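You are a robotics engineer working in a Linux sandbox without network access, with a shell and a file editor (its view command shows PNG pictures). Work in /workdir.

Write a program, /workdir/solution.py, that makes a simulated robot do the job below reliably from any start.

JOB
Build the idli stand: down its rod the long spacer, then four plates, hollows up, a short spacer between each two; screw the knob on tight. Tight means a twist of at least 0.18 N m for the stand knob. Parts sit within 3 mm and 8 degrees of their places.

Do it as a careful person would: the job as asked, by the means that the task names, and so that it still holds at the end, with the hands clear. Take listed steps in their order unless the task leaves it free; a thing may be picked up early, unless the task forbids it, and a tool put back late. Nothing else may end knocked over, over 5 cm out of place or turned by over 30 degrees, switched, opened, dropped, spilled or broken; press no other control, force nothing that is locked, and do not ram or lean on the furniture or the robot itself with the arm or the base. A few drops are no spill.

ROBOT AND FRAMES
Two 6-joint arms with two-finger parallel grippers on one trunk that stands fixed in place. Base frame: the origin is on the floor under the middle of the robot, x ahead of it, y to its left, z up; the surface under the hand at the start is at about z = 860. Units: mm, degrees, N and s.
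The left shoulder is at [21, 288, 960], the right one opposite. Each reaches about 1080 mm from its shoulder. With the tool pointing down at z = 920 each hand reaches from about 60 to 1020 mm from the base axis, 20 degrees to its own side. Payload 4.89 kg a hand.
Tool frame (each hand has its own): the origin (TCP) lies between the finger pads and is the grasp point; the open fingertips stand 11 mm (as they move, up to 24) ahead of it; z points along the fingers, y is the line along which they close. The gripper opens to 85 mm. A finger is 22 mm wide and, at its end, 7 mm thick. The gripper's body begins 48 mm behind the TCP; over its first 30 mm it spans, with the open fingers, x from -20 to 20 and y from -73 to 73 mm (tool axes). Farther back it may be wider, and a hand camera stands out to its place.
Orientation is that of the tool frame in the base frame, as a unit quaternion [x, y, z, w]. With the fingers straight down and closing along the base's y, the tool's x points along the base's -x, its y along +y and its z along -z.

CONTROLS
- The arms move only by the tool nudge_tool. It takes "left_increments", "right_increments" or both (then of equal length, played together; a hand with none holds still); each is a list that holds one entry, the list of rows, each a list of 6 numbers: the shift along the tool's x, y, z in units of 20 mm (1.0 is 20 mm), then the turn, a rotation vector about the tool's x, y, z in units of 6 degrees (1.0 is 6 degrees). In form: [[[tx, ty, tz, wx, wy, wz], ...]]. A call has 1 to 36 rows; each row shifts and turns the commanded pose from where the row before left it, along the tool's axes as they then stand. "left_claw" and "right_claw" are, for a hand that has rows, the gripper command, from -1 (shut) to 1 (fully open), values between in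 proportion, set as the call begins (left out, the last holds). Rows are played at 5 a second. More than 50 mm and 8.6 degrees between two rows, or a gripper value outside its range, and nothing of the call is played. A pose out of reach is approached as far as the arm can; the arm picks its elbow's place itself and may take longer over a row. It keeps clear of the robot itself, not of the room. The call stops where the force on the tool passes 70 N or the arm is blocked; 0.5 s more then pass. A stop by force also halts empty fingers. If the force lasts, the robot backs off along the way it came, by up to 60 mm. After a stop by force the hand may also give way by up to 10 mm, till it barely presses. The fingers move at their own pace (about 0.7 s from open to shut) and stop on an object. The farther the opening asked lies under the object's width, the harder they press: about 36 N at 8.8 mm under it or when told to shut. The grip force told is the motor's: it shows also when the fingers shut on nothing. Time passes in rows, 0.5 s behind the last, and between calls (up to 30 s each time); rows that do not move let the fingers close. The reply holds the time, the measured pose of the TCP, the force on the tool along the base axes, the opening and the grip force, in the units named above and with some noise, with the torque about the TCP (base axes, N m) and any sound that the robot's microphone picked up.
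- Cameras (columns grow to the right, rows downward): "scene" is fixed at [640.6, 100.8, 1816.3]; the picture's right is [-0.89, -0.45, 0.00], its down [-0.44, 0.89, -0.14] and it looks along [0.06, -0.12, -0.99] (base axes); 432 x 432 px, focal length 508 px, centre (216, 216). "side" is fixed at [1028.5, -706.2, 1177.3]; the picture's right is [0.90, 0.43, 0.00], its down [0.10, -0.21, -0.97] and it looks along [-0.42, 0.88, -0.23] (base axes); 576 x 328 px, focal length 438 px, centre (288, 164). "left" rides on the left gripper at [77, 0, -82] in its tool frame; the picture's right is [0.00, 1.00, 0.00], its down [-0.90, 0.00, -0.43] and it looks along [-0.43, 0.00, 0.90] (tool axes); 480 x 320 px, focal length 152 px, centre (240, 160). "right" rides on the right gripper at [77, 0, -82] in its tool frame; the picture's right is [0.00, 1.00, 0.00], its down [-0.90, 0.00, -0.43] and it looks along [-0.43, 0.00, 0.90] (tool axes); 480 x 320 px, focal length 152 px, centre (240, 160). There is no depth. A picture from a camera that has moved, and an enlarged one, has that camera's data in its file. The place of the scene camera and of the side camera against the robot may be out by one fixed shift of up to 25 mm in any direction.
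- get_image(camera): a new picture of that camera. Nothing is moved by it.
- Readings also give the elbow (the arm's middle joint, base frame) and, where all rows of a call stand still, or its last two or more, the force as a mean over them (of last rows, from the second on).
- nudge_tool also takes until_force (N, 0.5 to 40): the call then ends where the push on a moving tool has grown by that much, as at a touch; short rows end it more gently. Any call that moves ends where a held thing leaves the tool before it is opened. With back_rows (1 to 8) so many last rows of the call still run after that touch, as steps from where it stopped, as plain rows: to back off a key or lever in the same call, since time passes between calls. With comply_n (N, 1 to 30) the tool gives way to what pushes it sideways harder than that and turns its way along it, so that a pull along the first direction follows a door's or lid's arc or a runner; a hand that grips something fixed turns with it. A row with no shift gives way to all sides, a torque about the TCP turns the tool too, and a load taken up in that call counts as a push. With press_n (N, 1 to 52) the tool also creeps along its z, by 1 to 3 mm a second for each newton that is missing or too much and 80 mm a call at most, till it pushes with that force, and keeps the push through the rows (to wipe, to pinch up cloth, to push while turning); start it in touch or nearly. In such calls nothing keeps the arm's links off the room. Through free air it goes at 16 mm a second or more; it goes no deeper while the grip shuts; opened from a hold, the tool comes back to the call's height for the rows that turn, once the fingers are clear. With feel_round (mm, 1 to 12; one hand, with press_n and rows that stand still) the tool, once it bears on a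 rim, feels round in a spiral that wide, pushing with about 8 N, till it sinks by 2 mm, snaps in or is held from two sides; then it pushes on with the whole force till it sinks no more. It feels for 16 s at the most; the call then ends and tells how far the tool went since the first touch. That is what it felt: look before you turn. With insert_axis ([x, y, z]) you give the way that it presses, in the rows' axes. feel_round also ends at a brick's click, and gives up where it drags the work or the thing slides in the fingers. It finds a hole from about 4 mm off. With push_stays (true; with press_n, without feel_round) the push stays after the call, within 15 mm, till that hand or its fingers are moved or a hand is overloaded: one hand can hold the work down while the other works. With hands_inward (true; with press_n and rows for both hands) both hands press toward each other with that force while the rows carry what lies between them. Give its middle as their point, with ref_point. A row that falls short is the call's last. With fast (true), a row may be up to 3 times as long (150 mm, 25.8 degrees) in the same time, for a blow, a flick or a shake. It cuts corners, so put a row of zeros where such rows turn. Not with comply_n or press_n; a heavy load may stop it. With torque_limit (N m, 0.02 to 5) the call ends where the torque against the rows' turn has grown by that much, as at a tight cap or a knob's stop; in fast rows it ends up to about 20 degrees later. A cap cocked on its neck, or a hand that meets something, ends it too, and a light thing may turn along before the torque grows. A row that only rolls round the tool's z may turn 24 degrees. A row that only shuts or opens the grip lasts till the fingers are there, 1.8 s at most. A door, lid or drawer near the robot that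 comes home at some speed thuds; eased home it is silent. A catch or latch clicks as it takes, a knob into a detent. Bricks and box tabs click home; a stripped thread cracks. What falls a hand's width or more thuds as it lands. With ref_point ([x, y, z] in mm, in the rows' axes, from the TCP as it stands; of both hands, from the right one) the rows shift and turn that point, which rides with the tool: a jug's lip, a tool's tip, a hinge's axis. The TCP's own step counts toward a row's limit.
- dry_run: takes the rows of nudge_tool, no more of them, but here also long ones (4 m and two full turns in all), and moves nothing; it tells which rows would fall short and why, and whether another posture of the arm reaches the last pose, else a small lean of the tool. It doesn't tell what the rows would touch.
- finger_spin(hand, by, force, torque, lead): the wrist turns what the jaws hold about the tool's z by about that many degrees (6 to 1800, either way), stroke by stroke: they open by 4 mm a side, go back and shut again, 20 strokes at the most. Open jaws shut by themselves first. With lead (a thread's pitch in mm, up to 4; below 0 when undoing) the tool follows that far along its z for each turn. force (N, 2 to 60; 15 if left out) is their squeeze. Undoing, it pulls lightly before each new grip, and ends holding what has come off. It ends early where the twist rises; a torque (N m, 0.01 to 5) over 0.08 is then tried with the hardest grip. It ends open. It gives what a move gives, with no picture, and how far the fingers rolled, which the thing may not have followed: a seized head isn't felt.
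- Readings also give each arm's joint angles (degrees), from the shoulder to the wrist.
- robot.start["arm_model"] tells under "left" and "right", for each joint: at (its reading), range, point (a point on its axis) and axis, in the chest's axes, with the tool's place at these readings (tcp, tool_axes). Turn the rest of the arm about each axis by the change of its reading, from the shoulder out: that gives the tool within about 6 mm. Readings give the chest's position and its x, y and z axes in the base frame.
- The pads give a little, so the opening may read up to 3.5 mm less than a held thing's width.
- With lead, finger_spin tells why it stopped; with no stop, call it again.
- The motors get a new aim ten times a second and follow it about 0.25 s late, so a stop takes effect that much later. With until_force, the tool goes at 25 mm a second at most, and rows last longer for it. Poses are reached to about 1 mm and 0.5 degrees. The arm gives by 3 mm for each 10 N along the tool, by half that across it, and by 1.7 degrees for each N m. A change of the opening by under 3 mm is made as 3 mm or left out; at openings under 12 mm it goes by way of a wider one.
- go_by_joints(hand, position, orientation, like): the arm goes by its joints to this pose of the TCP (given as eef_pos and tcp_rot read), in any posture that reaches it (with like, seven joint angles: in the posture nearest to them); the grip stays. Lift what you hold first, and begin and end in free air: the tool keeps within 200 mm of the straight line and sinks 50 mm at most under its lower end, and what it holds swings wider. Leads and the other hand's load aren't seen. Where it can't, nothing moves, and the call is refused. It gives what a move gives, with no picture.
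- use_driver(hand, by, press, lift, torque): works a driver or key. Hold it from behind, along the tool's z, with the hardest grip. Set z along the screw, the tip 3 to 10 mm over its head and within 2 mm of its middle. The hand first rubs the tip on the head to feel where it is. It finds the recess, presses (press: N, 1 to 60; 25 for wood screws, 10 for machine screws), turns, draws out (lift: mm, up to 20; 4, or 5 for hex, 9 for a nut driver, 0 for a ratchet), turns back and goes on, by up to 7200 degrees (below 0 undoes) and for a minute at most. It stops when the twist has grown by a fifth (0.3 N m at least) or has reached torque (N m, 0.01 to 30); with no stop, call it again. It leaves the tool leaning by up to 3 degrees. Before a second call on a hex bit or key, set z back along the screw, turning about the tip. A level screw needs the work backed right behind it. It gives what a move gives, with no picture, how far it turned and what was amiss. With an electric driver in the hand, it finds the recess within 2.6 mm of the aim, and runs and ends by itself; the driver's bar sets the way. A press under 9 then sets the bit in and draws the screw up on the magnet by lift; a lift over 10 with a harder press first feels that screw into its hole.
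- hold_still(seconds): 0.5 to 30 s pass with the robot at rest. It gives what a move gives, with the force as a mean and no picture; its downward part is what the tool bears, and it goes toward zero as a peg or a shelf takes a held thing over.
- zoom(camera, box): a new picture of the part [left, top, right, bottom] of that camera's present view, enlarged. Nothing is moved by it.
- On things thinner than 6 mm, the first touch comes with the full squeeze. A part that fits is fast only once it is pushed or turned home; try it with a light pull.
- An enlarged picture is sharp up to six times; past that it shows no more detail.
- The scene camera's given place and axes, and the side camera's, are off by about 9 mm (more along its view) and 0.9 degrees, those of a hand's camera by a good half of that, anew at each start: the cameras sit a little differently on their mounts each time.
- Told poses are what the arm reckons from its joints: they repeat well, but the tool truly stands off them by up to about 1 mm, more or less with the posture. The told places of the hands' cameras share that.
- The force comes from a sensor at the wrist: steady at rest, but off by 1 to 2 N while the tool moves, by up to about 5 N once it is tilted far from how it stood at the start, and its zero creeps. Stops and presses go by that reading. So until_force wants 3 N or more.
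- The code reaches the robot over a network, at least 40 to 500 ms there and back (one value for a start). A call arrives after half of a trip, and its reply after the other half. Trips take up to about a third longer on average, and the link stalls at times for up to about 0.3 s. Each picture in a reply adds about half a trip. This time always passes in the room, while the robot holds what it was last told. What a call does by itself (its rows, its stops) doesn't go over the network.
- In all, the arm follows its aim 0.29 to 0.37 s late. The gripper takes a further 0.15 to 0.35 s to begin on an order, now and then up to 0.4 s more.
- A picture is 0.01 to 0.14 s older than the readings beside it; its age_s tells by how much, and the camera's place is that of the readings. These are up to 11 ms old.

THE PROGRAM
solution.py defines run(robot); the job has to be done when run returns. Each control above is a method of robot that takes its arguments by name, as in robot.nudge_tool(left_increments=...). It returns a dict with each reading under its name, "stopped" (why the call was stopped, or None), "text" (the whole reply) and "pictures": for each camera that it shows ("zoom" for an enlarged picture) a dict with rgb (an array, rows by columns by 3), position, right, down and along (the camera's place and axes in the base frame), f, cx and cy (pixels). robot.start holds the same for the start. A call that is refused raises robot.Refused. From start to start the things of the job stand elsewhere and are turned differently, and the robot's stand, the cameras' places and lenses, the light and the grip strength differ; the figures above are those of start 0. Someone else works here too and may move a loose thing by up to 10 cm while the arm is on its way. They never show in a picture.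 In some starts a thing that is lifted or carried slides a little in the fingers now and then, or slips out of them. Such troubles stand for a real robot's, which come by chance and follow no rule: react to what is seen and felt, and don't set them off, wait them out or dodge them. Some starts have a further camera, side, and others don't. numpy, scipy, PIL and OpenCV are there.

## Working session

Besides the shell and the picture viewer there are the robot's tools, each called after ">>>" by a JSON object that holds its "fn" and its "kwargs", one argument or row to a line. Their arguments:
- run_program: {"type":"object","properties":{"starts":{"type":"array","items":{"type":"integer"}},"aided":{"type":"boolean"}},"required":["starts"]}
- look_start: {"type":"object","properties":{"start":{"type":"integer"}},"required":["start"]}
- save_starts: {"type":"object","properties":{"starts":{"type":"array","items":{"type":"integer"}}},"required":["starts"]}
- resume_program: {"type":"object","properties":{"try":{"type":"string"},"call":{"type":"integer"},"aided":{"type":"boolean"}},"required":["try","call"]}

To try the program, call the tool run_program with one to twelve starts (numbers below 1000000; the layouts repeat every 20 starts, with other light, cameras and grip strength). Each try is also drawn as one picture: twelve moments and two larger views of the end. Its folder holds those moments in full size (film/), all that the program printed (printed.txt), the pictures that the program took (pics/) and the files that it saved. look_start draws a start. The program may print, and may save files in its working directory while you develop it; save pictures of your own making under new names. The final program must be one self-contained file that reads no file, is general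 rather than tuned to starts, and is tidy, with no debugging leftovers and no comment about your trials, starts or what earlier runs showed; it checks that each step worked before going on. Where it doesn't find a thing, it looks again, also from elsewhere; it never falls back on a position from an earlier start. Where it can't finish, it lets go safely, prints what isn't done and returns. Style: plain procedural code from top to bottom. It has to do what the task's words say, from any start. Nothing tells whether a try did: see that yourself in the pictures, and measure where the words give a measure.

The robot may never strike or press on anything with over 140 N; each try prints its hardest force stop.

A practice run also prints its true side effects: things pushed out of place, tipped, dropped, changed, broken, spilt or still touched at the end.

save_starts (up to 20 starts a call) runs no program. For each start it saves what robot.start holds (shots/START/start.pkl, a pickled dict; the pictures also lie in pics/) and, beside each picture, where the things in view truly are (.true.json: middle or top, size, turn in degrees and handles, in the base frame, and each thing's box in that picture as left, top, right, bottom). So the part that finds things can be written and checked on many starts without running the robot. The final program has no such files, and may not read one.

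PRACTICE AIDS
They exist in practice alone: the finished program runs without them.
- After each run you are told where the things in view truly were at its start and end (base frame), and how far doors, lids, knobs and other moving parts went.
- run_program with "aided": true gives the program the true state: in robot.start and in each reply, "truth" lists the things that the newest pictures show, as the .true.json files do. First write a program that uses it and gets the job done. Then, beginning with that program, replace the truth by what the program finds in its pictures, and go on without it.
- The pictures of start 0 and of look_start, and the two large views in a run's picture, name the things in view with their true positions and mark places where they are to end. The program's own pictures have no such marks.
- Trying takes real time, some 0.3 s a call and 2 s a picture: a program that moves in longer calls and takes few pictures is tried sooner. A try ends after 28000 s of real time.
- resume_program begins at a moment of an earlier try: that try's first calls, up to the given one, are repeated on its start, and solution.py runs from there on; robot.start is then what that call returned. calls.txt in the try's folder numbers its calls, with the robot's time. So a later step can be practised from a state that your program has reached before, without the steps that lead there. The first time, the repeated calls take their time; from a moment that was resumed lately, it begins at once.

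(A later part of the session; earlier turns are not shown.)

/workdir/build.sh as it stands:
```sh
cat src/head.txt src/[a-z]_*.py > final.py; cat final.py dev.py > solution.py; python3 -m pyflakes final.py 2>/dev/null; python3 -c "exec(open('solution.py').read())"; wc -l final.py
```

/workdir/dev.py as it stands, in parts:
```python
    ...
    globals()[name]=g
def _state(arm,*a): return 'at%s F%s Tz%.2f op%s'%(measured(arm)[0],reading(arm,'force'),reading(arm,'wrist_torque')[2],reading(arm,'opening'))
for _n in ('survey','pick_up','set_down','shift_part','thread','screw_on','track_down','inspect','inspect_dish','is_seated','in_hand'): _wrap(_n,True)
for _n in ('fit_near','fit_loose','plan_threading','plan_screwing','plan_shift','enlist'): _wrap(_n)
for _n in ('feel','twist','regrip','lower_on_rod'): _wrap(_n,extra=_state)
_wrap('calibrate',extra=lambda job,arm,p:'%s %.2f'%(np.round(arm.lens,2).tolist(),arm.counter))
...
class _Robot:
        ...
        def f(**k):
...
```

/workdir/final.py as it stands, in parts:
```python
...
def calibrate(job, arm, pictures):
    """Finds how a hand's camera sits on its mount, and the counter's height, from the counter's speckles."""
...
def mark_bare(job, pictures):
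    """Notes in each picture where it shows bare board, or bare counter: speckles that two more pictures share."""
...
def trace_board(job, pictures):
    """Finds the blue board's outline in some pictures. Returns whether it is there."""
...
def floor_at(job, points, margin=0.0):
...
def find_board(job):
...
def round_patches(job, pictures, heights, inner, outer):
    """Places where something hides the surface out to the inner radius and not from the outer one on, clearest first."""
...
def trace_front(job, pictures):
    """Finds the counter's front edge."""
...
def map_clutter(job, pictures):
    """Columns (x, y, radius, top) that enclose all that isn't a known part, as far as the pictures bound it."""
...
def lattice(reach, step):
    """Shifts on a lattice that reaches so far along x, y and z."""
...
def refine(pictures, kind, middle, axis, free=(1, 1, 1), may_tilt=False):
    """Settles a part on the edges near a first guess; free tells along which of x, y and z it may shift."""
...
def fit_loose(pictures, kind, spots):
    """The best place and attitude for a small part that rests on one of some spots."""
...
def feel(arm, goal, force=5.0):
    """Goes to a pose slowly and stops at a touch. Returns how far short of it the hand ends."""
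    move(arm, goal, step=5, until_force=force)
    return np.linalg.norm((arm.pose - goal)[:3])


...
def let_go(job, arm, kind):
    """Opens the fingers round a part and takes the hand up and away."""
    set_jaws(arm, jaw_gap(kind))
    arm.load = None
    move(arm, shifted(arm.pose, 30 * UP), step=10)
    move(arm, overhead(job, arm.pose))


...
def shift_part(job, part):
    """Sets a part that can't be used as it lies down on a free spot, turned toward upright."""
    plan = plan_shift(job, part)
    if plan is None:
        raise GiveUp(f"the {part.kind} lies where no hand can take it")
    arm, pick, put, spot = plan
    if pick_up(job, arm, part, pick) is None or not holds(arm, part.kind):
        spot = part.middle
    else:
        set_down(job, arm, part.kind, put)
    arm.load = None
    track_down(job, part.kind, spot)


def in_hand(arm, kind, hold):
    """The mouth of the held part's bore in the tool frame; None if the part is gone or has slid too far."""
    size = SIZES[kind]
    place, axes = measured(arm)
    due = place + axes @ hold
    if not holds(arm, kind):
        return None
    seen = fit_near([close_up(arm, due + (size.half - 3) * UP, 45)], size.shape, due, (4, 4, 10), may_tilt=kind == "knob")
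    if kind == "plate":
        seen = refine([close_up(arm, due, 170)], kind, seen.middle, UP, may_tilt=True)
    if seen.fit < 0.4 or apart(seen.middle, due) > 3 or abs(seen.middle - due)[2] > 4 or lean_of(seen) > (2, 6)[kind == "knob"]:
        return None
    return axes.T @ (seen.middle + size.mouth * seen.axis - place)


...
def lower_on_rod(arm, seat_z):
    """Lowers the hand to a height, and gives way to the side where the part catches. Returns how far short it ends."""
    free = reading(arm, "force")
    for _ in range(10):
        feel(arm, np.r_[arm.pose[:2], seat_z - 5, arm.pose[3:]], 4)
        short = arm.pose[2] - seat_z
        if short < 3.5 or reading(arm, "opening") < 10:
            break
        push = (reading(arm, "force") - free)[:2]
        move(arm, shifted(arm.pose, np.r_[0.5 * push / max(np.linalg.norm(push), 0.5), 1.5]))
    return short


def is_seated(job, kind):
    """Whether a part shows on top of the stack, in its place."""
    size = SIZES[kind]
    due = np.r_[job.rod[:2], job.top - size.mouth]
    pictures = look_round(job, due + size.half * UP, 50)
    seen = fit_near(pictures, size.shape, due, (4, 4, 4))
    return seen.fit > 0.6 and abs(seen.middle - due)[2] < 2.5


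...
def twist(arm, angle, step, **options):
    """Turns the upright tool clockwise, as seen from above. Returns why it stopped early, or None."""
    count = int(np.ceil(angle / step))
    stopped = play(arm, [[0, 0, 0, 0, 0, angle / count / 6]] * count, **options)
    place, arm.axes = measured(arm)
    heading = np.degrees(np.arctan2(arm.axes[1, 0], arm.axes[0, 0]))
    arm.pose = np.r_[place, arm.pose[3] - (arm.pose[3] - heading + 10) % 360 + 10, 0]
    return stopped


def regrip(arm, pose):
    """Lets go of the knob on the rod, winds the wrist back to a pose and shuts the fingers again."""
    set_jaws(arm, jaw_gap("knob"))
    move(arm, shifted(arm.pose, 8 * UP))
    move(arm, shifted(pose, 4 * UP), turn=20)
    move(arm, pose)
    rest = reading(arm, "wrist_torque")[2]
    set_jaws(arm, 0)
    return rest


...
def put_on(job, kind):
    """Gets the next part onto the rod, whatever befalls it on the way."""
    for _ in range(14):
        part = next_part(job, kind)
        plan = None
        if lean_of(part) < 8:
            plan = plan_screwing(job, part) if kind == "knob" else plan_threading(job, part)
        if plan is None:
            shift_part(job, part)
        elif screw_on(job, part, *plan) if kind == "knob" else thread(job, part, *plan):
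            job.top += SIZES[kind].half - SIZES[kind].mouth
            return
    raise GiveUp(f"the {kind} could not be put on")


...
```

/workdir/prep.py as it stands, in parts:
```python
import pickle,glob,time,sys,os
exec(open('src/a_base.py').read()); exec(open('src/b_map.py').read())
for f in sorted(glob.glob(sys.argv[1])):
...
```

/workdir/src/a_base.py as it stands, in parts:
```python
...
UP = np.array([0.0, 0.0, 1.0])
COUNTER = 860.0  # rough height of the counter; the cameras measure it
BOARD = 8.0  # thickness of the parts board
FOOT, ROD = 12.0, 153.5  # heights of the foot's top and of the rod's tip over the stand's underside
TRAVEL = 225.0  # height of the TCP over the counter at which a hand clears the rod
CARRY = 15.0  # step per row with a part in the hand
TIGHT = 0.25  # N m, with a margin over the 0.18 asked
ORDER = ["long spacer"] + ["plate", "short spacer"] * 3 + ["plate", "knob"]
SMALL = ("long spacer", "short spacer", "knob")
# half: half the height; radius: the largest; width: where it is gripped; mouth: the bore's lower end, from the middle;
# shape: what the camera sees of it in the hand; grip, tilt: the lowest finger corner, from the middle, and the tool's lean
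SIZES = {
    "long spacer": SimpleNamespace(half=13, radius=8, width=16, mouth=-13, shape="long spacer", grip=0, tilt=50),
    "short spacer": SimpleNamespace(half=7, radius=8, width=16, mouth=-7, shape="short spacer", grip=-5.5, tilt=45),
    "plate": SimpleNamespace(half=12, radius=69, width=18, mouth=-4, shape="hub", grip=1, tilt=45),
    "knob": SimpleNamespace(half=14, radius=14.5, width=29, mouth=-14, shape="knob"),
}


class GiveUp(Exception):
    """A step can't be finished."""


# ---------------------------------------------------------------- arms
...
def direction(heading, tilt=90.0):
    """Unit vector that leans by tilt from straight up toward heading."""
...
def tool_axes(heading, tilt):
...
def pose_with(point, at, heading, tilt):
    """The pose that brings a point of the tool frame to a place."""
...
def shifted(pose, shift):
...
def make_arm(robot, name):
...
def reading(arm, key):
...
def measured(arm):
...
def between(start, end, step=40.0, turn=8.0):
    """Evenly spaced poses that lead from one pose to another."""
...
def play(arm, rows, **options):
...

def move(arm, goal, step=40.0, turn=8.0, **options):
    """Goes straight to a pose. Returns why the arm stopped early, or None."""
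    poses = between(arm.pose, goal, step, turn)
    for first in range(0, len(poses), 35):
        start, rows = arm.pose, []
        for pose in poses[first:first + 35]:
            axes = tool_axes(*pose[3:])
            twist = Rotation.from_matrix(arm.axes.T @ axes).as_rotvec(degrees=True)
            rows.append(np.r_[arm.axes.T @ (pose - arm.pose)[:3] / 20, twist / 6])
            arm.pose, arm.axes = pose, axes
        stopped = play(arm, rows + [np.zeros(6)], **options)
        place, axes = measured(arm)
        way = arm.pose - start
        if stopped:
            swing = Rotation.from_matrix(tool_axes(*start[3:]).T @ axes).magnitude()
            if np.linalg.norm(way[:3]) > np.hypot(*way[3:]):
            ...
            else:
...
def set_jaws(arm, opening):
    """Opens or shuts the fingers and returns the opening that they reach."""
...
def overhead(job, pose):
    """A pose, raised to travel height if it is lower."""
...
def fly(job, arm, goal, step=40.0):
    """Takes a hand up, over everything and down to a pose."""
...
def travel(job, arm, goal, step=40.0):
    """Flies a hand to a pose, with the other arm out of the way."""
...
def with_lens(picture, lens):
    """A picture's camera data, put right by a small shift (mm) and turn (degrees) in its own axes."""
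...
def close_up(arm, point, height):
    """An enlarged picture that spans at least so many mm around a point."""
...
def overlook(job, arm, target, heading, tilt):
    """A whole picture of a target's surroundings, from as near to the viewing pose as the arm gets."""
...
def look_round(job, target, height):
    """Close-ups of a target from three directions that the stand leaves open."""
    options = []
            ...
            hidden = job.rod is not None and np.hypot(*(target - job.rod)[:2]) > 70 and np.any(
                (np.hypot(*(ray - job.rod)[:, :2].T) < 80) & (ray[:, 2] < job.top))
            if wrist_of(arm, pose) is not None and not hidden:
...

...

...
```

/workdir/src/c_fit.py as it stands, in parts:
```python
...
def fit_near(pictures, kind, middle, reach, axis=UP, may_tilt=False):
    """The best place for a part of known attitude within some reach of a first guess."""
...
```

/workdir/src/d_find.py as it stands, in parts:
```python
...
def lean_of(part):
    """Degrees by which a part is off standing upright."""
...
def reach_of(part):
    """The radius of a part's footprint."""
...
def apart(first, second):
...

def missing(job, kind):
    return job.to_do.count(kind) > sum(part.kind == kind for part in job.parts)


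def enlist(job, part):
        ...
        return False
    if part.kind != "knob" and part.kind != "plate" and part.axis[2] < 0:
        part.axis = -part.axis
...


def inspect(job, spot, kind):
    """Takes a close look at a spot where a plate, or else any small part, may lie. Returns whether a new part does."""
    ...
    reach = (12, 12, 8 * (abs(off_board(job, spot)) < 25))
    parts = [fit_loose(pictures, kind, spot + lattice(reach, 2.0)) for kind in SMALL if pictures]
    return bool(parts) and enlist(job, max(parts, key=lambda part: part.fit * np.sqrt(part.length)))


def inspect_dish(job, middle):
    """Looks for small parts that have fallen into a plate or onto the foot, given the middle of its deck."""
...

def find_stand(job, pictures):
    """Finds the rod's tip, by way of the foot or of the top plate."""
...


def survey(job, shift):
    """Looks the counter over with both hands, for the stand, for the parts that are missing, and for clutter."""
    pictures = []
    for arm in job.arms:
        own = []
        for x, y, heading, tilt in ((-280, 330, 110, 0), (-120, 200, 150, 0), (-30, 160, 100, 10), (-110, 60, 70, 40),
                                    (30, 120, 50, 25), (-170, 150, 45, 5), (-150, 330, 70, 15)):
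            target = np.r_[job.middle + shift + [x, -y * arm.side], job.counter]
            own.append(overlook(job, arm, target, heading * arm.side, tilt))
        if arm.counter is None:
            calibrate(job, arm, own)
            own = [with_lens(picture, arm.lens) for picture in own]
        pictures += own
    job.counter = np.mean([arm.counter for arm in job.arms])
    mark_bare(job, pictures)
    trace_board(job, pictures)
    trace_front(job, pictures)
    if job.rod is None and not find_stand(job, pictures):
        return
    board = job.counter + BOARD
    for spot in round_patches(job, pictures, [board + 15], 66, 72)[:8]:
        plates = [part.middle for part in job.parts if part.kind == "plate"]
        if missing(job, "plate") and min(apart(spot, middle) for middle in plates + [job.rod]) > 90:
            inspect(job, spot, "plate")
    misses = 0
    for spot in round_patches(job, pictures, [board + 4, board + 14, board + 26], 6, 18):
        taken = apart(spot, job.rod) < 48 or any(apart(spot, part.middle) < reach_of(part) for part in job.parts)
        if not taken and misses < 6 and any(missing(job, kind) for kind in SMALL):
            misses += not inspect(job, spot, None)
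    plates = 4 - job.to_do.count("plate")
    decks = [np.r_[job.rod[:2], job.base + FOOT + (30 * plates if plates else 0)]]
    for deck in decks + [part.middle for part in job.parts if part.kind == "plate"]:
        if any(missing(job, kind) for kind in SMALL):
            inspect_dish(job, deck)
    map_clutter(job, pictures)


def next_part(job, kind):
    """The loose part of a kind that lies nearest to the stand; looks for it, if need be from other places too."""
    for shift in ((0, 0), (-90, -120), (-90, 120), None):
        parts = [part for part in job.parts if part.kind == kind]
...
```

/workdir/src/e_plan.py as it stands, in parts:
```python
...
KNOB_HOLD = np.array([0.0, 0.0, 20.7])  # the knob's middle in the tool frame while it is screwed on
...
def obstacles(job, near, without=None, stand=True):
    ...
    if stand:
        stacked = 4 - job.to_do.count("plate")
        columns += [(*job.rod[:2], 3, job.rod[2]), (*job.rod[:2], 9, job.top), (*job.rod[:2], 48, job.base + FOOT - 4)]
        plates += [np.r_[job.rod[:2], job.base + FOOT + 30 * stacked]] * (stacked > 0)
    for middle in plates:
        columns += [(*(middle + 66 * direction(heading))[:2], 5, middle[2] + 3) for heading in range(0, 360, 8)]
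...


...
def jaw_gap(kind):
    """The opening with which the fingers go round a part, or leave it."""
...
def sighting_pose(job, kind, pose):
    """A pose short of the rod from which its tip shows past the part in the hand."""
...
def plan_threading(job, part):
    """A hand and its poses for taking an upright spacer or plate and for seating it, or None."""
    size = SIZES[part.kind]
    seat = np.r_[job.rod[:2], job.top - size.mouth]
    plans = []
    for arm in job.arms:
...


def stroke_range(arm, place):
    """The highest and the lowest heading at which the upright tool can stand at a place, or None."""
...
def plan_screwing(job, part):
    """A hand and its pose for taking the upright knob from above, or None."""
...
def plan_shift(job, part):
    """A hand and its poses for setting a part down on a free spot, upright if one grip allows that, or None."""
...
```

View /workdir/v/m.png

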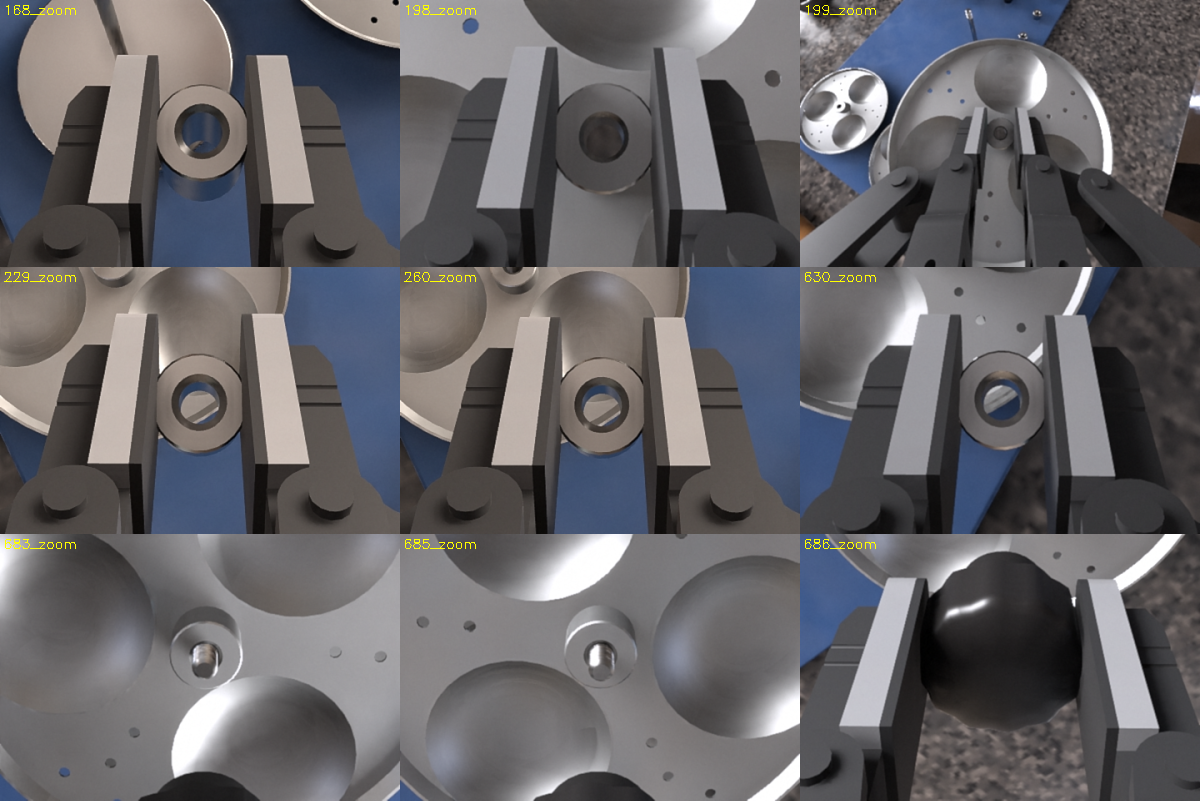

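```bash
cd /workdir && cat runs/014_start6/pics/229_zoom.json | head -c 700; cat > t_hand.py <<'E'
from ld import *
import json
from PIL import Image
def load(f,lens):
    j=json.load(open(f[:-4]+'.json')); p={k:(np.array(v) if isinstance(v,list) else v) for k,v in j.items()}
    p['rgb']=np.array(Image.open(f).convert('RGB')); return with_lens(p,np.array(lens))
L=[0.51, 0.75, 12.63, 0.21, 0.07, -0.45]; R=[0.74, 0.13, -2.43, 0.02, -0.17, -0.11]
for n,kind,due,lens in [(168,'long spacer',(695,22,1061),R),(229,'short spacer',(695,22,1066),R),(260,'short spacer',(695,22,1066),R),(291,'short spacer',(695,22,1066),R),(321,'short spacer',(695,22,1066),R),(351,'short spacer',(695,22,1066),R),(380,'short spacer',(695,22,1066),R),(438,'short spacer',(695,22,1066),R),(465,'short spacer',(695,22,1066),R),(630,'short spacer',(634,143,1065),L)]:
    p=load('runs/014_start6/pics/%03d_zoom.png'%n,lens)
    a=fit_near([p],kind,np.array(due,float),(4,4,10)); b=fit_near([p],kind,np.array(due,float),(4,4,10),may_tilt=True); c=fit_near([p],kind,np.array(due,float),(4,4,0),may_tilt=True)
    print(n,a.middle,'%.2f'%a.fit,'|',b.middle,b.axis*57,'%.2f'%b.fit,'|',c.middle,c.axis*57,'%.2f'%c.fit)
E
python3 t_hand.py
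```

```text
{"position": [689.4, 10.6, 1198.5], "right": [0.8661, -0.4999, -0.0021], "down": [-0.4722, -0.8169, -0.3312], "along": [0.1639, 0.2878, -0.9436], "f": 912.3, "cx": 240.0, "cy": -53.0, "age_s": 0.023}168 [ 696.7    22.15 1059.  ] 1.75 | [ 696.55   22.   1059.15] [ 0.71  0.71 56.99] 1.85 | [ 696.4    21.85 1061.  ] [ 0.71  0.   57.  ] 1.63
229 [ 696.     22.   1062.15] 1.80 | [ 696.     22.   1062.15] [ 0.  0. 57.] 1.80 | [ 695.85   21.7  1066.  ] [-0.66 -0.69 56.99] 1.73
260 [ 696.7   22.  1062.2] 1.76 | [ 696.7   22.  1062.8] [ 0.   -0.71 57.  ] 1.77 | [ 696.6    21.85 1066.  ] [-1.42 -2.64 56.92] 1.56
291 [ 696.7    21.85 1062.8 ] 1.83 | [ 696.85   22.   1062.05] [ 0.   -0.71 57.  ] 1.81 | [ 697.15   22.45 1066.  ] [-3.98 -7.72 56.33] 1.54
321 [ 696.7   21.7 1059.8] 1.53 | [ 696.7    21.85 1059.8 ] [ 0.02 -0.71 57.  ] 1.58 | [ 696.45   21.45 1066.  ] [-1.4  -3.32 56.89] 1.60
351 [ 696.85   22.7  1060.8 ] 1.72 | [ 696.85   22.7  1060.8 ] [ 0.04 -0.7  57.  ] 1.73 | [ 696.7   22.3 1066. ] [-0.71 -1.37 56.98] 1.56
380 [ 696.55   21.15 1064.2 ] 1.80 | [ 696.55   21.15 1064.2 ] [ 0.  0. 57.] 1.80 | [ 696.45   20.85 1066.  ] [ 0.  0. 57.] 1.73
438 [ 695.85   22.   1062.75] 1.77 | [ 695.85   22.   1063.05] [ 0.   -0.69 57.  ] 1.81 | [ 695.7   21.7 1066. ] [-0.09 -0.47 57.  ] 1.70
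465 [ 696.7    22.   1062.75] 1.68 | [ 696.7   22.  1063.2] [ 0.02 -0.71 57.  ] 1.76 | [ 696.55   21.7  1066.  ] [ 0.28 -0.33 57.  ] 1.60
630 [ 634.7   143.15 1061.8 ] 1.64 | [ 634.7  143.3 1063. ] [ 0.02 -0.71 57.  ] 1.71 | [ 635.15  142.4  1065.  ] [-5.38  7.9  56.19] 1.49
```

```bash
cd /workdir && cp -r src src_v1 && python3 - <<'E'
import re
def sub(path, old, new):
    s=open(path).read(); assert s.count(old)==1,(path,old,s.count(old)); open(path,'w').write(s.replace(old,new))
sub('src/a_base.py','FOOT, ROD = 12.0, 153.5','FOOT, ROD = 12.0, 153.0')
sub('src/a_base.py','''def move(arm, goal, step=40.0, turn=8.0, **options):
    """Goes straight to a pose. Returns why the arm stopped early, or None."""
    poses = between(arm.pose, goal, step, turn)
    for first in range(0, len(poses), 35):
        start, rows = arm.pose, []
        for pose in poses[first:first + 35]:
            axes = tool_axes(*pose[3:])
            twist = Rotation.from_matrix(arm.axes.T @ axes).as_rotvec(degrees=True)
            rows.append(np.r_[arm.axes.T @ (pose - arm.pose)[:3] / 20, twist / 6])
            arm.pose, arm.axes = pose, axes
        stopped = play(arm, rows + [np.zeros(6)], **options)
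''','''def move(arm, goal, step=40.0, **options):
    """Goes straight to a pose. Returns why the arm stopped early, or None."""
    poses = between(arm.pose, goal, step)
    for first in range(0, len(poses), 35):
        start, rows = arm.pose, []
        for pose in poses[first:first + 35]:
            twist = Rotation.from_matrix(arm.axes.T @ tool_axes(*pose[3:])).as_rotvec(degrees=True)
            twist *= 8.5 / max(np.linalg.norm(twist), 8.5)
            rows.append(np.r_[arm.axes.T @ (pose - arm.pose)[:3] / 20, twist / 6])
            arm.pose, arm.axes = pose, arm.axes @ Rotation.from_rotvec(twist, degrees=True).as_matrix()
        stopped = play(arm, rows + [np.zeros(6)], **options)
''')
s=open('src/d_find.py').read()
i=s.index('def find_stand')
s=s[:i]+'''def survey(job, shift):
    """Pictures of the whole counter from both hands, with their bare surfaces marked."""
    pictures = []
    for arm in job.arms:
        own = []
        for x, y, heading, tilt in ((-280, 330, 110, 0), (-120, 200, 150, 0), (-30, 160, 100, 10), (-110, 60, 70, 40),
                                    (30, 120, 50, 25), (-170, 150, 45, 5), (-150, 330, 70, 15)):
            target = np.r_[job.middle + shift + [x, -y * arm.side], job.counter]
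            own.append(overlook(job, arm, target, heading * arm.side, tilt))
        if arm.counter is None:
            calibrate(job, arm, own)
            own = [with_lens(picture, arm.lens) for picture in own]
        pictures += own
    job.counter = np.mean([arm.counter for arm in job.arms])
    mark_bare(job, pictures)
    trace_board(job, pictures)
    trace_front(job, pictures)
    return pictures


def find_stand(job, pictures, former):
    """Finds the rod's tip, where it was before, or by way of the foot or the top plate. Returns whether it did."""
    foot = round_patches(job, pictures, [job.counter + BOARD + 8], 45, 51)
    stack = round_patches(job, pictures, [job.counter + BOARD + FOOT + 33 + 30 * max(stacked(job) - 1, 0)], 66, 72)
    for spot in [*former, *foot[:0 if stacked(job) else 4], *stack[:4]]:
        guess = np.r_[spot[:2], floor_at(job, spot, 20) + ROD]
        close = look_round(job, guess, 50)
        tip = fit_near(close, "rod", guess, (12, 12, 0)) if close else None
        if tip is not None and tip.fit > 0.55:
            job.rod = tip.middle
            return True
    return False


def find_parts(job, pictures):
    """Looks closely at whatever may be one of the missing parts."""
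    board = job.counter + BOARD
    for spot in round_patches(job, pictures, [board + 15], 66, 72)[:8]:
        plates = [part.middle for part in job.parts if part.kind == "plate"]
        if missing(job, "plate") and min(apart(spot, middle) for middle in plates + [job.rod]) > 90:
            inspect(job, spot, "plate")
    misses = 0
    for spot in round_patches(job, pictures, [board + 4, board + 14, board + 26], 6, 18):
        taken = apart(spot, job.rod) < 48 or any(apart(spot, part.middle) < reach_of(part) for part in job.parts)
        if not taken and misses < 6 and missing(job, *SMALL):
            misses += not inspect(job, spot, None)
    for deck in [top_deck(job)] + [part.middle for part in job.parts if part.kind == "plate"]:
        if missing(job, *SMALL):
            inspect_dish(job, deck)


def take_stock(job):
    """Finds the stand, the loose parts and the clutter anew, from further places while something is missing."""
    former_rod, former_parts = [] if job.rod is None else [job.rod], job.parts
    job.rod, job.parts = None, []
    for shift in ((0, 0), (-90, -120), (-90, 120)):
        pictures = survey(job, np.array(shift))
        if job.rod is None and not find_stand(job, pictures, former_rod):
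            continue
        while former_parts:
            part = former_parts.pop()
            inspect(job, part.middle, part.kind)
        find_parts(job, pictures)
        map_clutter(job, pictures)
        if not missing(job, *SIZES):
            break
    if job.rod is None:
        raise GiveUp("the stand was not found")


def next_part(job, kind):
    """The loose part of a kind to take next: one that has fallen, or else the nearest to the stand."""
    if not any(part.kind == kind for part in job.parts):
        take_stock(job)
    parts = [part for part in job.parts if part.kind == kind]
    if not parts:
        raise GiveUp(f"no {kind} was found")
    return min(parts, key=lambda part: (part.axis is UP, apart(part.middle, job.rod)))
'''
s=s.replace('''def missing(job, kind):
    return job.to_do.count(kind) > sum(part.kind == kind for part in job.parts)
''','''def stacked(job):
    return job.done.count("plate")


def top_deck(job):
    """The middle of the top plate's deck, or of the bare foot's top."""
    return job.rod + (FOOT - ROD + 30 * stacked(job)) * UP


def seat_of(job, kind):
    """Where the middle of the next part belongs."""
    height = sum(SIZES[below].half - SIZES[below].mouth for below in job.done)
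    return job.rod + (FOOT - ROD + height - SIZES[kind].mouth) * UP


def missing(job, *kinds):
    found = job.done + [part.kind for part in job.parts]
    return any(found.count(kind) < ORDER.count(kind) for kind in kinds)
''')
s=s.replace('''    parts = [fit_loose(pictures, kind, spot + lattice(reach, 2.0)) for kind in SMALL if pictures]''','''    parts = [fit_loose(pictures, small, spot + lattice(reach, 2.0)) for small in SMALL if pictures]''')
s=s.replace('''    if part.kind != "knob" and part.kind != "plate" and part.axis[2] < 0:''','''    if "spacer" in part.kind and part.axis[2] < 0:''')
open('src/d_find.py','w').write(s)
sub('src/a_base.py','''(np.hypot(*(ray - job.rod)[:, :2].T) < 80) & (ray[:, 2] < job.top))''','''(np.hypot(*(ray - job.rod)[:, :2].T) < 80) & (ray[:, 2] < top_deck(job)[2] + 12))''')
sub('src/e_plan.py','''        stacked = 4 - job.to_do.count("plate")
        columns += [(*job.rod[:2], 3, job.rod[2]), (*job.rod[:2], 9, job.top), (*job.rod[:2], 48, job.base + FOOT - 4)]
        plates += [np.r_[job.rod[:2], job.base + FOOT + 30 * stacked]] * (stacked > 0)
''','''        for radius, top in ((3, job.rod[2]), (9, seat_of(job, "knob")[2] - 14), (48, job.rod[2] - ROD + FOOT - 4)):
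            columns.append((*job.rod[:2], radius, top))
        plates += [top_deck(job)] * (stacked(job) > 0)
''')
sub('src/e_plan.py','''    seat = np.r_[job.rod[:2], job.top - size.mouth]
''','''    seat = seat_of(job, part.kind)
''')
E
cat > src/f_act.py <<'E'


# ---------------------------------------------------------------- handling the parts

def holds(arm):
    """Whether the part that a hand took is still between its fingers."""
    return arm.load is not None and abs(reading(arm, "opening") - SIZES[arm.load.kind].width + 1) < 3.5


def feel(arm, goal, force=5.0):
    """Goes to a pose slowly and stops at a touch. Returns how far short of it the hand ends."""
    move(arm, goal, step=5, until_force=force)
    return np.linalg.norm((arm.pose - goal)[:3])


def let_go(job, arm, kind):
    """Opens the fingers round a part and takes the hand up and away."""
    set_jaws(arm, jaw_gap(kind))
    arm.load = None
    feel(arm, shifted(arm.pose, 30 * UP), 10)
    move(arm, overhead(job, arm.pose))


def pick_up(job, arm, part, pose):
    """Checks that a part is still there, takes it and lifts it. Returns whether the hand holds it."""
    size = SIZES[part.kind]
    job.parts = [other for other in job.parts if other is not part]
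    travel(job, arm, overhead(job, pose))
    set_jaws(arm, jaw_gap(part.kind) + 12)
    job.blocked = all(feel(arm, shifted(pose, 35 * UP), 8) > 5 for _ in range(2))
    picture = close_up(arm, part.middle + (size.half - 3) * part.axis, 55)
    seen = fit_near([picture], size.shape, part.middle, (5, 5, 0), part.axis)
    if job.blocked or seen.fit < 0.55:
        move(arm, overhead(job, arm.pose))
        return False
    pose, part.middle = shifted(pose, seen.middle - part.middle), seen.middle
    set_jaws(arm, jaw_gap(part.kind))
    move(arm, shifted(pose, 30 * UP))
    short = feel(arm, pose)
    if short > 1.5:
        move(arm, shifted(arm.pose, 1.5 * UP))
        set_jaws(arm, size.width + 4)
        short = feel(arm, pose)
    job.blocked = short > 6
    if not job.blocked:
        if short > 0.7:
            move(arm, shifted(arm.pose, 0.7 * UP))
        set_jaws(arm, 0)
        arm.load = SimpleNamespace(kind=part.kind, pose=arm.pose, point=arm.axes.T @ (part.middle - arm.pose[:3]))
    if not holds(arm):
        let_go(job, arm, part.kind)
        return False
    overlap = SIZES["plate"].radius + reach_of(part) + 6 - apart(part.middle, job.rod)
    if overlap > 0 and part.middle[2] < top_deck(job)[2] - 20:
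        outward = (part.middle - job.rod)[:2] / apart(part.middle, job.rod)
        feel(arm, shifted(arm.pose, np.r_[overlap * outward, 4]), 10)
    move(arm, overhead(job, arm.pose), CARRY)
    return holds(arm)


def set_down(job, arm, pose=None):
    """Sets what a hand still holds down by touch, at about a pose, or back where it was taken."""
    if holds(arm):
        pose = arm.load.pose if pose is None else pose
        fly(job, arm, overhead(job, pose), CARRY)
        for _ in range(3):
            if not holds(arm) or feel(arm, shifted(pose, -8 * UP), 4) < 14:
                break
        let_go(job, arm, arm.load.kind)
    arm.load = None


def track_down(job, kind, spot):
    """Looks for a part where it should be; if it isn't there, or the hand met something, for everything."""
    if not inspect(job, spot, kind) or job.blocked:
        take_stock(job)


def shift_part(job, part):
    """Sets a part that can't be used as it lies, or else one in its way, on a free spot, turned toward upright."""
    for other in sorted(job.parts, key=lambda other: apart(other.middle, part.middle)):
        plan = plan_shift(job, other) if apart(other.middle, part.middle) < reach_of(other) + 100 else None
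        if plan is not None:
            arm, pick, put, spot = plan
            taken = pick_up(job, arm, other, pick)
            set_down(job, arm, put)
            track_down(job, other.kind, spot if taken else other.middle)
            return
    raise GiveUp(f"the {part.kind} lies where no hand can take it")


def in_hand(arm):
    """The mouth of the held part's bore in the tool frame; None if the part is gone or has slid too far."""
    if not holds(arm):
        return None
    kind, size = arm.load.kind, SIZES[arm.load.kind]
    place, axes = measured(arm)
    due = place + axes @ arm.load.point
    picture = close_up(arm, due + (size.half - 3) * UP, 45)
    seen = fit_near([picture], size.shape, due, (4, 4, 10), may_tilt=kind != "plate")
    if kind == "plate":
        seen = refine([close_up(arm, due, 170)], kind, seen.middle, UP, may_tilt=True)
    if seen.fit < 0.4 or apart(seen.middle, due) > 3 or abs(seen.middle - due)[2] > size.slide or lean_of(seen) > size.lean:
        return None
    return axes.T @ (seen.middle + size.mouth * seen.axis - place)


def sight_rod(job, arm, poses):
    """Corrects the rod's place by what the hand's own camera sees from some poses. Returns whether it is there."""
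    pictures = []
    for pose in poses:
        fly(job, arm, pose, CARRY)
        if not holds(arm):
            return False
        pictures.append(close_up(arm, job.rod, 45))
    tip = fit_near(pictures, "rod", job.rod, (8, 8, 0))
    job.blocked = tip.fit < 0.55
    if not job.blocked:
        job.rod = tip.middle
    return not job.blocked


def lower_on_rod(arm, seat_z):
    """Lowers the hand to a height, and gives way to the side where the part catches. Returns how far short it ends."""
    free = reading(arm, "force")
    for _ in range(10):
        feel(arm, np.r_[arm.pose[:2], seat_z - 7, arm.pose[3:]], 4)
        short = arm.pose[2] - seat_z
        if short < 3.5 or not holds(arm):
            break
        push = (reading(arm, "force") - free)[:2]
        move(arm, shifted(arm.pose, np.r_[0.5 * push / max(np.linalg.norm(push), 0.5), 1.5]))
    return short


def is_seated(job, kind):
    """Whether a part shows on top of the stack, in its place."""
    size, seat = SIZES[kind], seat_of(job, kind)
    pictures = look_round(job, seat + size.half * UP, 60)
    seen = fit_near(pictures, size.shape, seat, (6, 6, 17))
    if seen.fit < 0.5 or not -3.5 < seen.middle[2] - seat[2] < 2.2:
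        return False
    job.rod = np.r_[seen.middle[:2], job.rod[2]]
    return True


def thread(job, arm, put):
    """Lowers the spacer or plate in a hand down the rod. Returns whether it has left the hand there."""
    kind = arm.load.kind
    sighting, sideways = sighting_pose(job, kind, put), 35 * direction(put[3] + 90)
    for _ in range(3):
        mouth = in_hand(arm) if sight_rod(job, arm, [shifted(sighting, sideways), shifted(sighting, -sideways)]) else None
        if mouth is None:
            break
        above = pose_with(mouth, job.rod + 15 * UP, *put[3:])
        fly(job, arm, above, CARRY)
        depth = job.rod[2] - seat_of(job, kind)[2] - SIZES[kind].mouth
        if not holds(arm) or lower_on_rod(arm, above[2] - 15 - depth) < depth - 10 or not holds(arm):
            set_jaws(arm, jaw_gap(kind))
            arm.load = None
            feel(arm, shifted(arm.pose, -50 * arm.axes[:, 2]), 8)
            return True
    return False


def twist(arm, angle, step, **options):
    """Turns the upright tool clockwise, as seen from above. Returns why it stopped early, or None."""
    count = int(np.ceil(angle / step))
    stopped = play(arm, [[0, 0, 0, 0, 0, angle / count / 6]] * count, **options)
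    place, arm.axes = measured(arm)
    heading = np.degrees(np.arctan2(arm.axes[1, 0], arm.axes[0, 0]))
    arm.pose = np.r_[place, arm.pose[3] - (arm.pose[3] - heading + 10) % 360 + 10, 0]
    return stopped


def regrip(arm, pose):
    """Lets go of the knob on the rod, winds the wrist back to a pose and shuts the fingers again."""
    set_jaws(arm, jaw_gap("knob"))
    move(arm, shifted(arm.pose, 8 * UP))
    move(arm, shifted(pose, 4 * UP))
    move(arm, pose)
    idle = reading(arm, "wrist_torque")[2]
    set_jaws(arm, 0)
    return idle


def tighten(arm, idle):
    """Turns the seated knob on in small steps, pressing so that the foot stays put. Returns the twist that it took."""
    twists = [0.0]
    for press in np.linspace(24, 34, 20):
        twist(arm, 4, 2, press_n=press, push_stays=True)
        twists.append(abs(reading(arm, "wrist_torque")[2] - idle))
        if min(twists[-2:]) > TIGHT:
            break
    return np.minimum(twists[1:], twists[:-1]).max()


def screw_on(job, arm):
    """Runs the knob in a hand down the thread and tightens it. Returns whether it has left the hand there."""
    first, last = stroke_range(arm, job.rod + 95 * UP)
    sightings = [np.r_[job.rod + 95 * UP, heading, 0] for heading in (first - 180, first)]
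    mouth = in_hand(arm) if sight_rod(job, arm, sightings) else None
    if mouth is None:
        return False
    seated = pose_with(KNOB_HOLD, seat_of(job, "knob"), first, 0)
    on_tip = job.rod[2] - 3 + mouth[2]
    move(arm, np.r_[seated[:2], on_tip + 15, first, 0], CARRY)
    if not holds(arm) or lower_on_rod(arm, on_tip - 1.5) < -3:
        return False
    for _ in range(14):
        stopped = twist(arm, arm.pose[3] - last, 15, press_n=10, torque_limit=0.12)
        height = np.clip(arm.pose[2] - seated[2], 0, 6)
        idle = regrip(arm, shifted(seated, height * UP))
        if not holds(arm) or stopped and height < 3:
            break
    job.twist = tighten(arm, idle) if holds(arm) else 0.0
    let_go(job, arm, "knob")
    return True


def put_on(job, kind):
    """Gets the next part onto the rod, whatever befalls it on the way."""
    for _ in range(16):
        part = next_part(job, kind)
        plan = None
        if lean_of(part) < 8:
            plan = plan_screwing(job, part) if kind == "knob" else plan_threading(job, part)
        if plan is None:
            shift_part(job, part)
            continue
        arm, pick, *put = plan
        left_there = pick_up(job, arm, part, pick) and (screw_on(job, arm) if kind == "knob" else thread(job, arm, *put))
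        if left_there and is_seated(job, kind):
            return
        set_down(job, arm)
        track_down(job, kind, part.middle)
        if missing(job, kind) and is_seated(job, kind):
            return
    raise GiveUp(f"the {kind} could not be put on")


def run(robot):
    job = SimpleNamespace(arms=[make_arm(robot, "left"), make_arm(robot, "right")], counter=COUNTER, rod=None,
                          parts=[], done=[], blocked=False, twist=0.0)
    try:
        find_board(job)
        for kind in ORDER:
            put_on(job, kind)
            job.done.append(kind)
        if job.twist < 0.2:
            raise GiveUp("the knob could not be turned tight")
        print(f"The stand is built; its knob took a twist of {job.twist:.2f} N m.")
    except (GiveUp, robot.Refused) as trouble:
        print(f"Not finished: {trouble}. Still to be put on: {', '.join(ORDER[len(job.done):]) or 'nothing'}.")
    for arm in job.arms:
        set_down(job, arm)
        fly(job, arm, arm.rest)
E
python3 - <<'E'
s=open('/workdir/src/a_base.py').read()
i=s.index('# half: half'); j=s.index('class GiveUp')
s=s[:i]+'''# half: half the height; radius: the largest; width: where it is gripped; mouth: the bore's lower end, from the middle;
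# shape: what the camera sees of it close by; slide, lean: how far it may shift and tip in the fingers;
# grip, tilt: height of the lowest finger corner over the middle, and the tool's tilt, for threading it
SIZES = {
    "long spacer": SimpleNamespace(half=13, radius=8, width=16, mouth=-13, shape="long spacer", slide=12, lean=3,
                                   grip=0, tilt=50),
    "short spacer": SimpleNamespace(half=7, radius=8, width=16, mouth=-7, shape="short spacer", slide=12, lean=4,
                                    grip=-5.5, tilt=45),
    "plate": SimpleNamespace(half=12, radius=69, width=18, mouth=-4, shape="hub", slide=4, lean=2, grip=1, tilt=45),
    "knob": SimpleNamespace(half=14, radius=14.5, width=29, mouth=-14, shape="knob", slide=4, lean=6),
}


'''+s[j:]
open('/workdir/src/a_base.py','w').write(s)
d=open('/workdir/dev.py').read()
d=d.replace("('survey','pick_up'","('take_stock','pick_up'").replace("'feel','twist','regrip','lower_on_rod'","'feel','twist','regrip','lower_on_rod','tighten'")
open('/workdir/dev.py','w').write(d)
E
sh build.sh; grep -n "job.top\|job.base\|to_do\|job.changed" final.py
```

```text
1152 final.py
```

```bash
cd /workdir && python3 - <<'E'
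def sub(path, old, new):
    s=open(path).read(); assert s.count(old)==1,(path,old,s.count(old)); open(path,'w').write(s.replace(old,new))
sub('src/f_act.py','''    if not holds(arm) or lower_on_rod(arm, on_tip - 1.5) < -3:
        return False
    for _ in range(14):
        stopped = twist(arm, arm.pose[3] - last, 15, press_n=10, torque_limit=0.12)
        height''','''    if not holds(arm):
        return False
    lower_on_rod(arm, on_tip - 1.5)
    for _ in range(14):
        stopped = holds(arm) and twist(arm, arm.pose[3] - last, 15, press_n=10, torque_limit=0.12)
        height''')
E
sh build.sh
```

```text
1153 final.py
```

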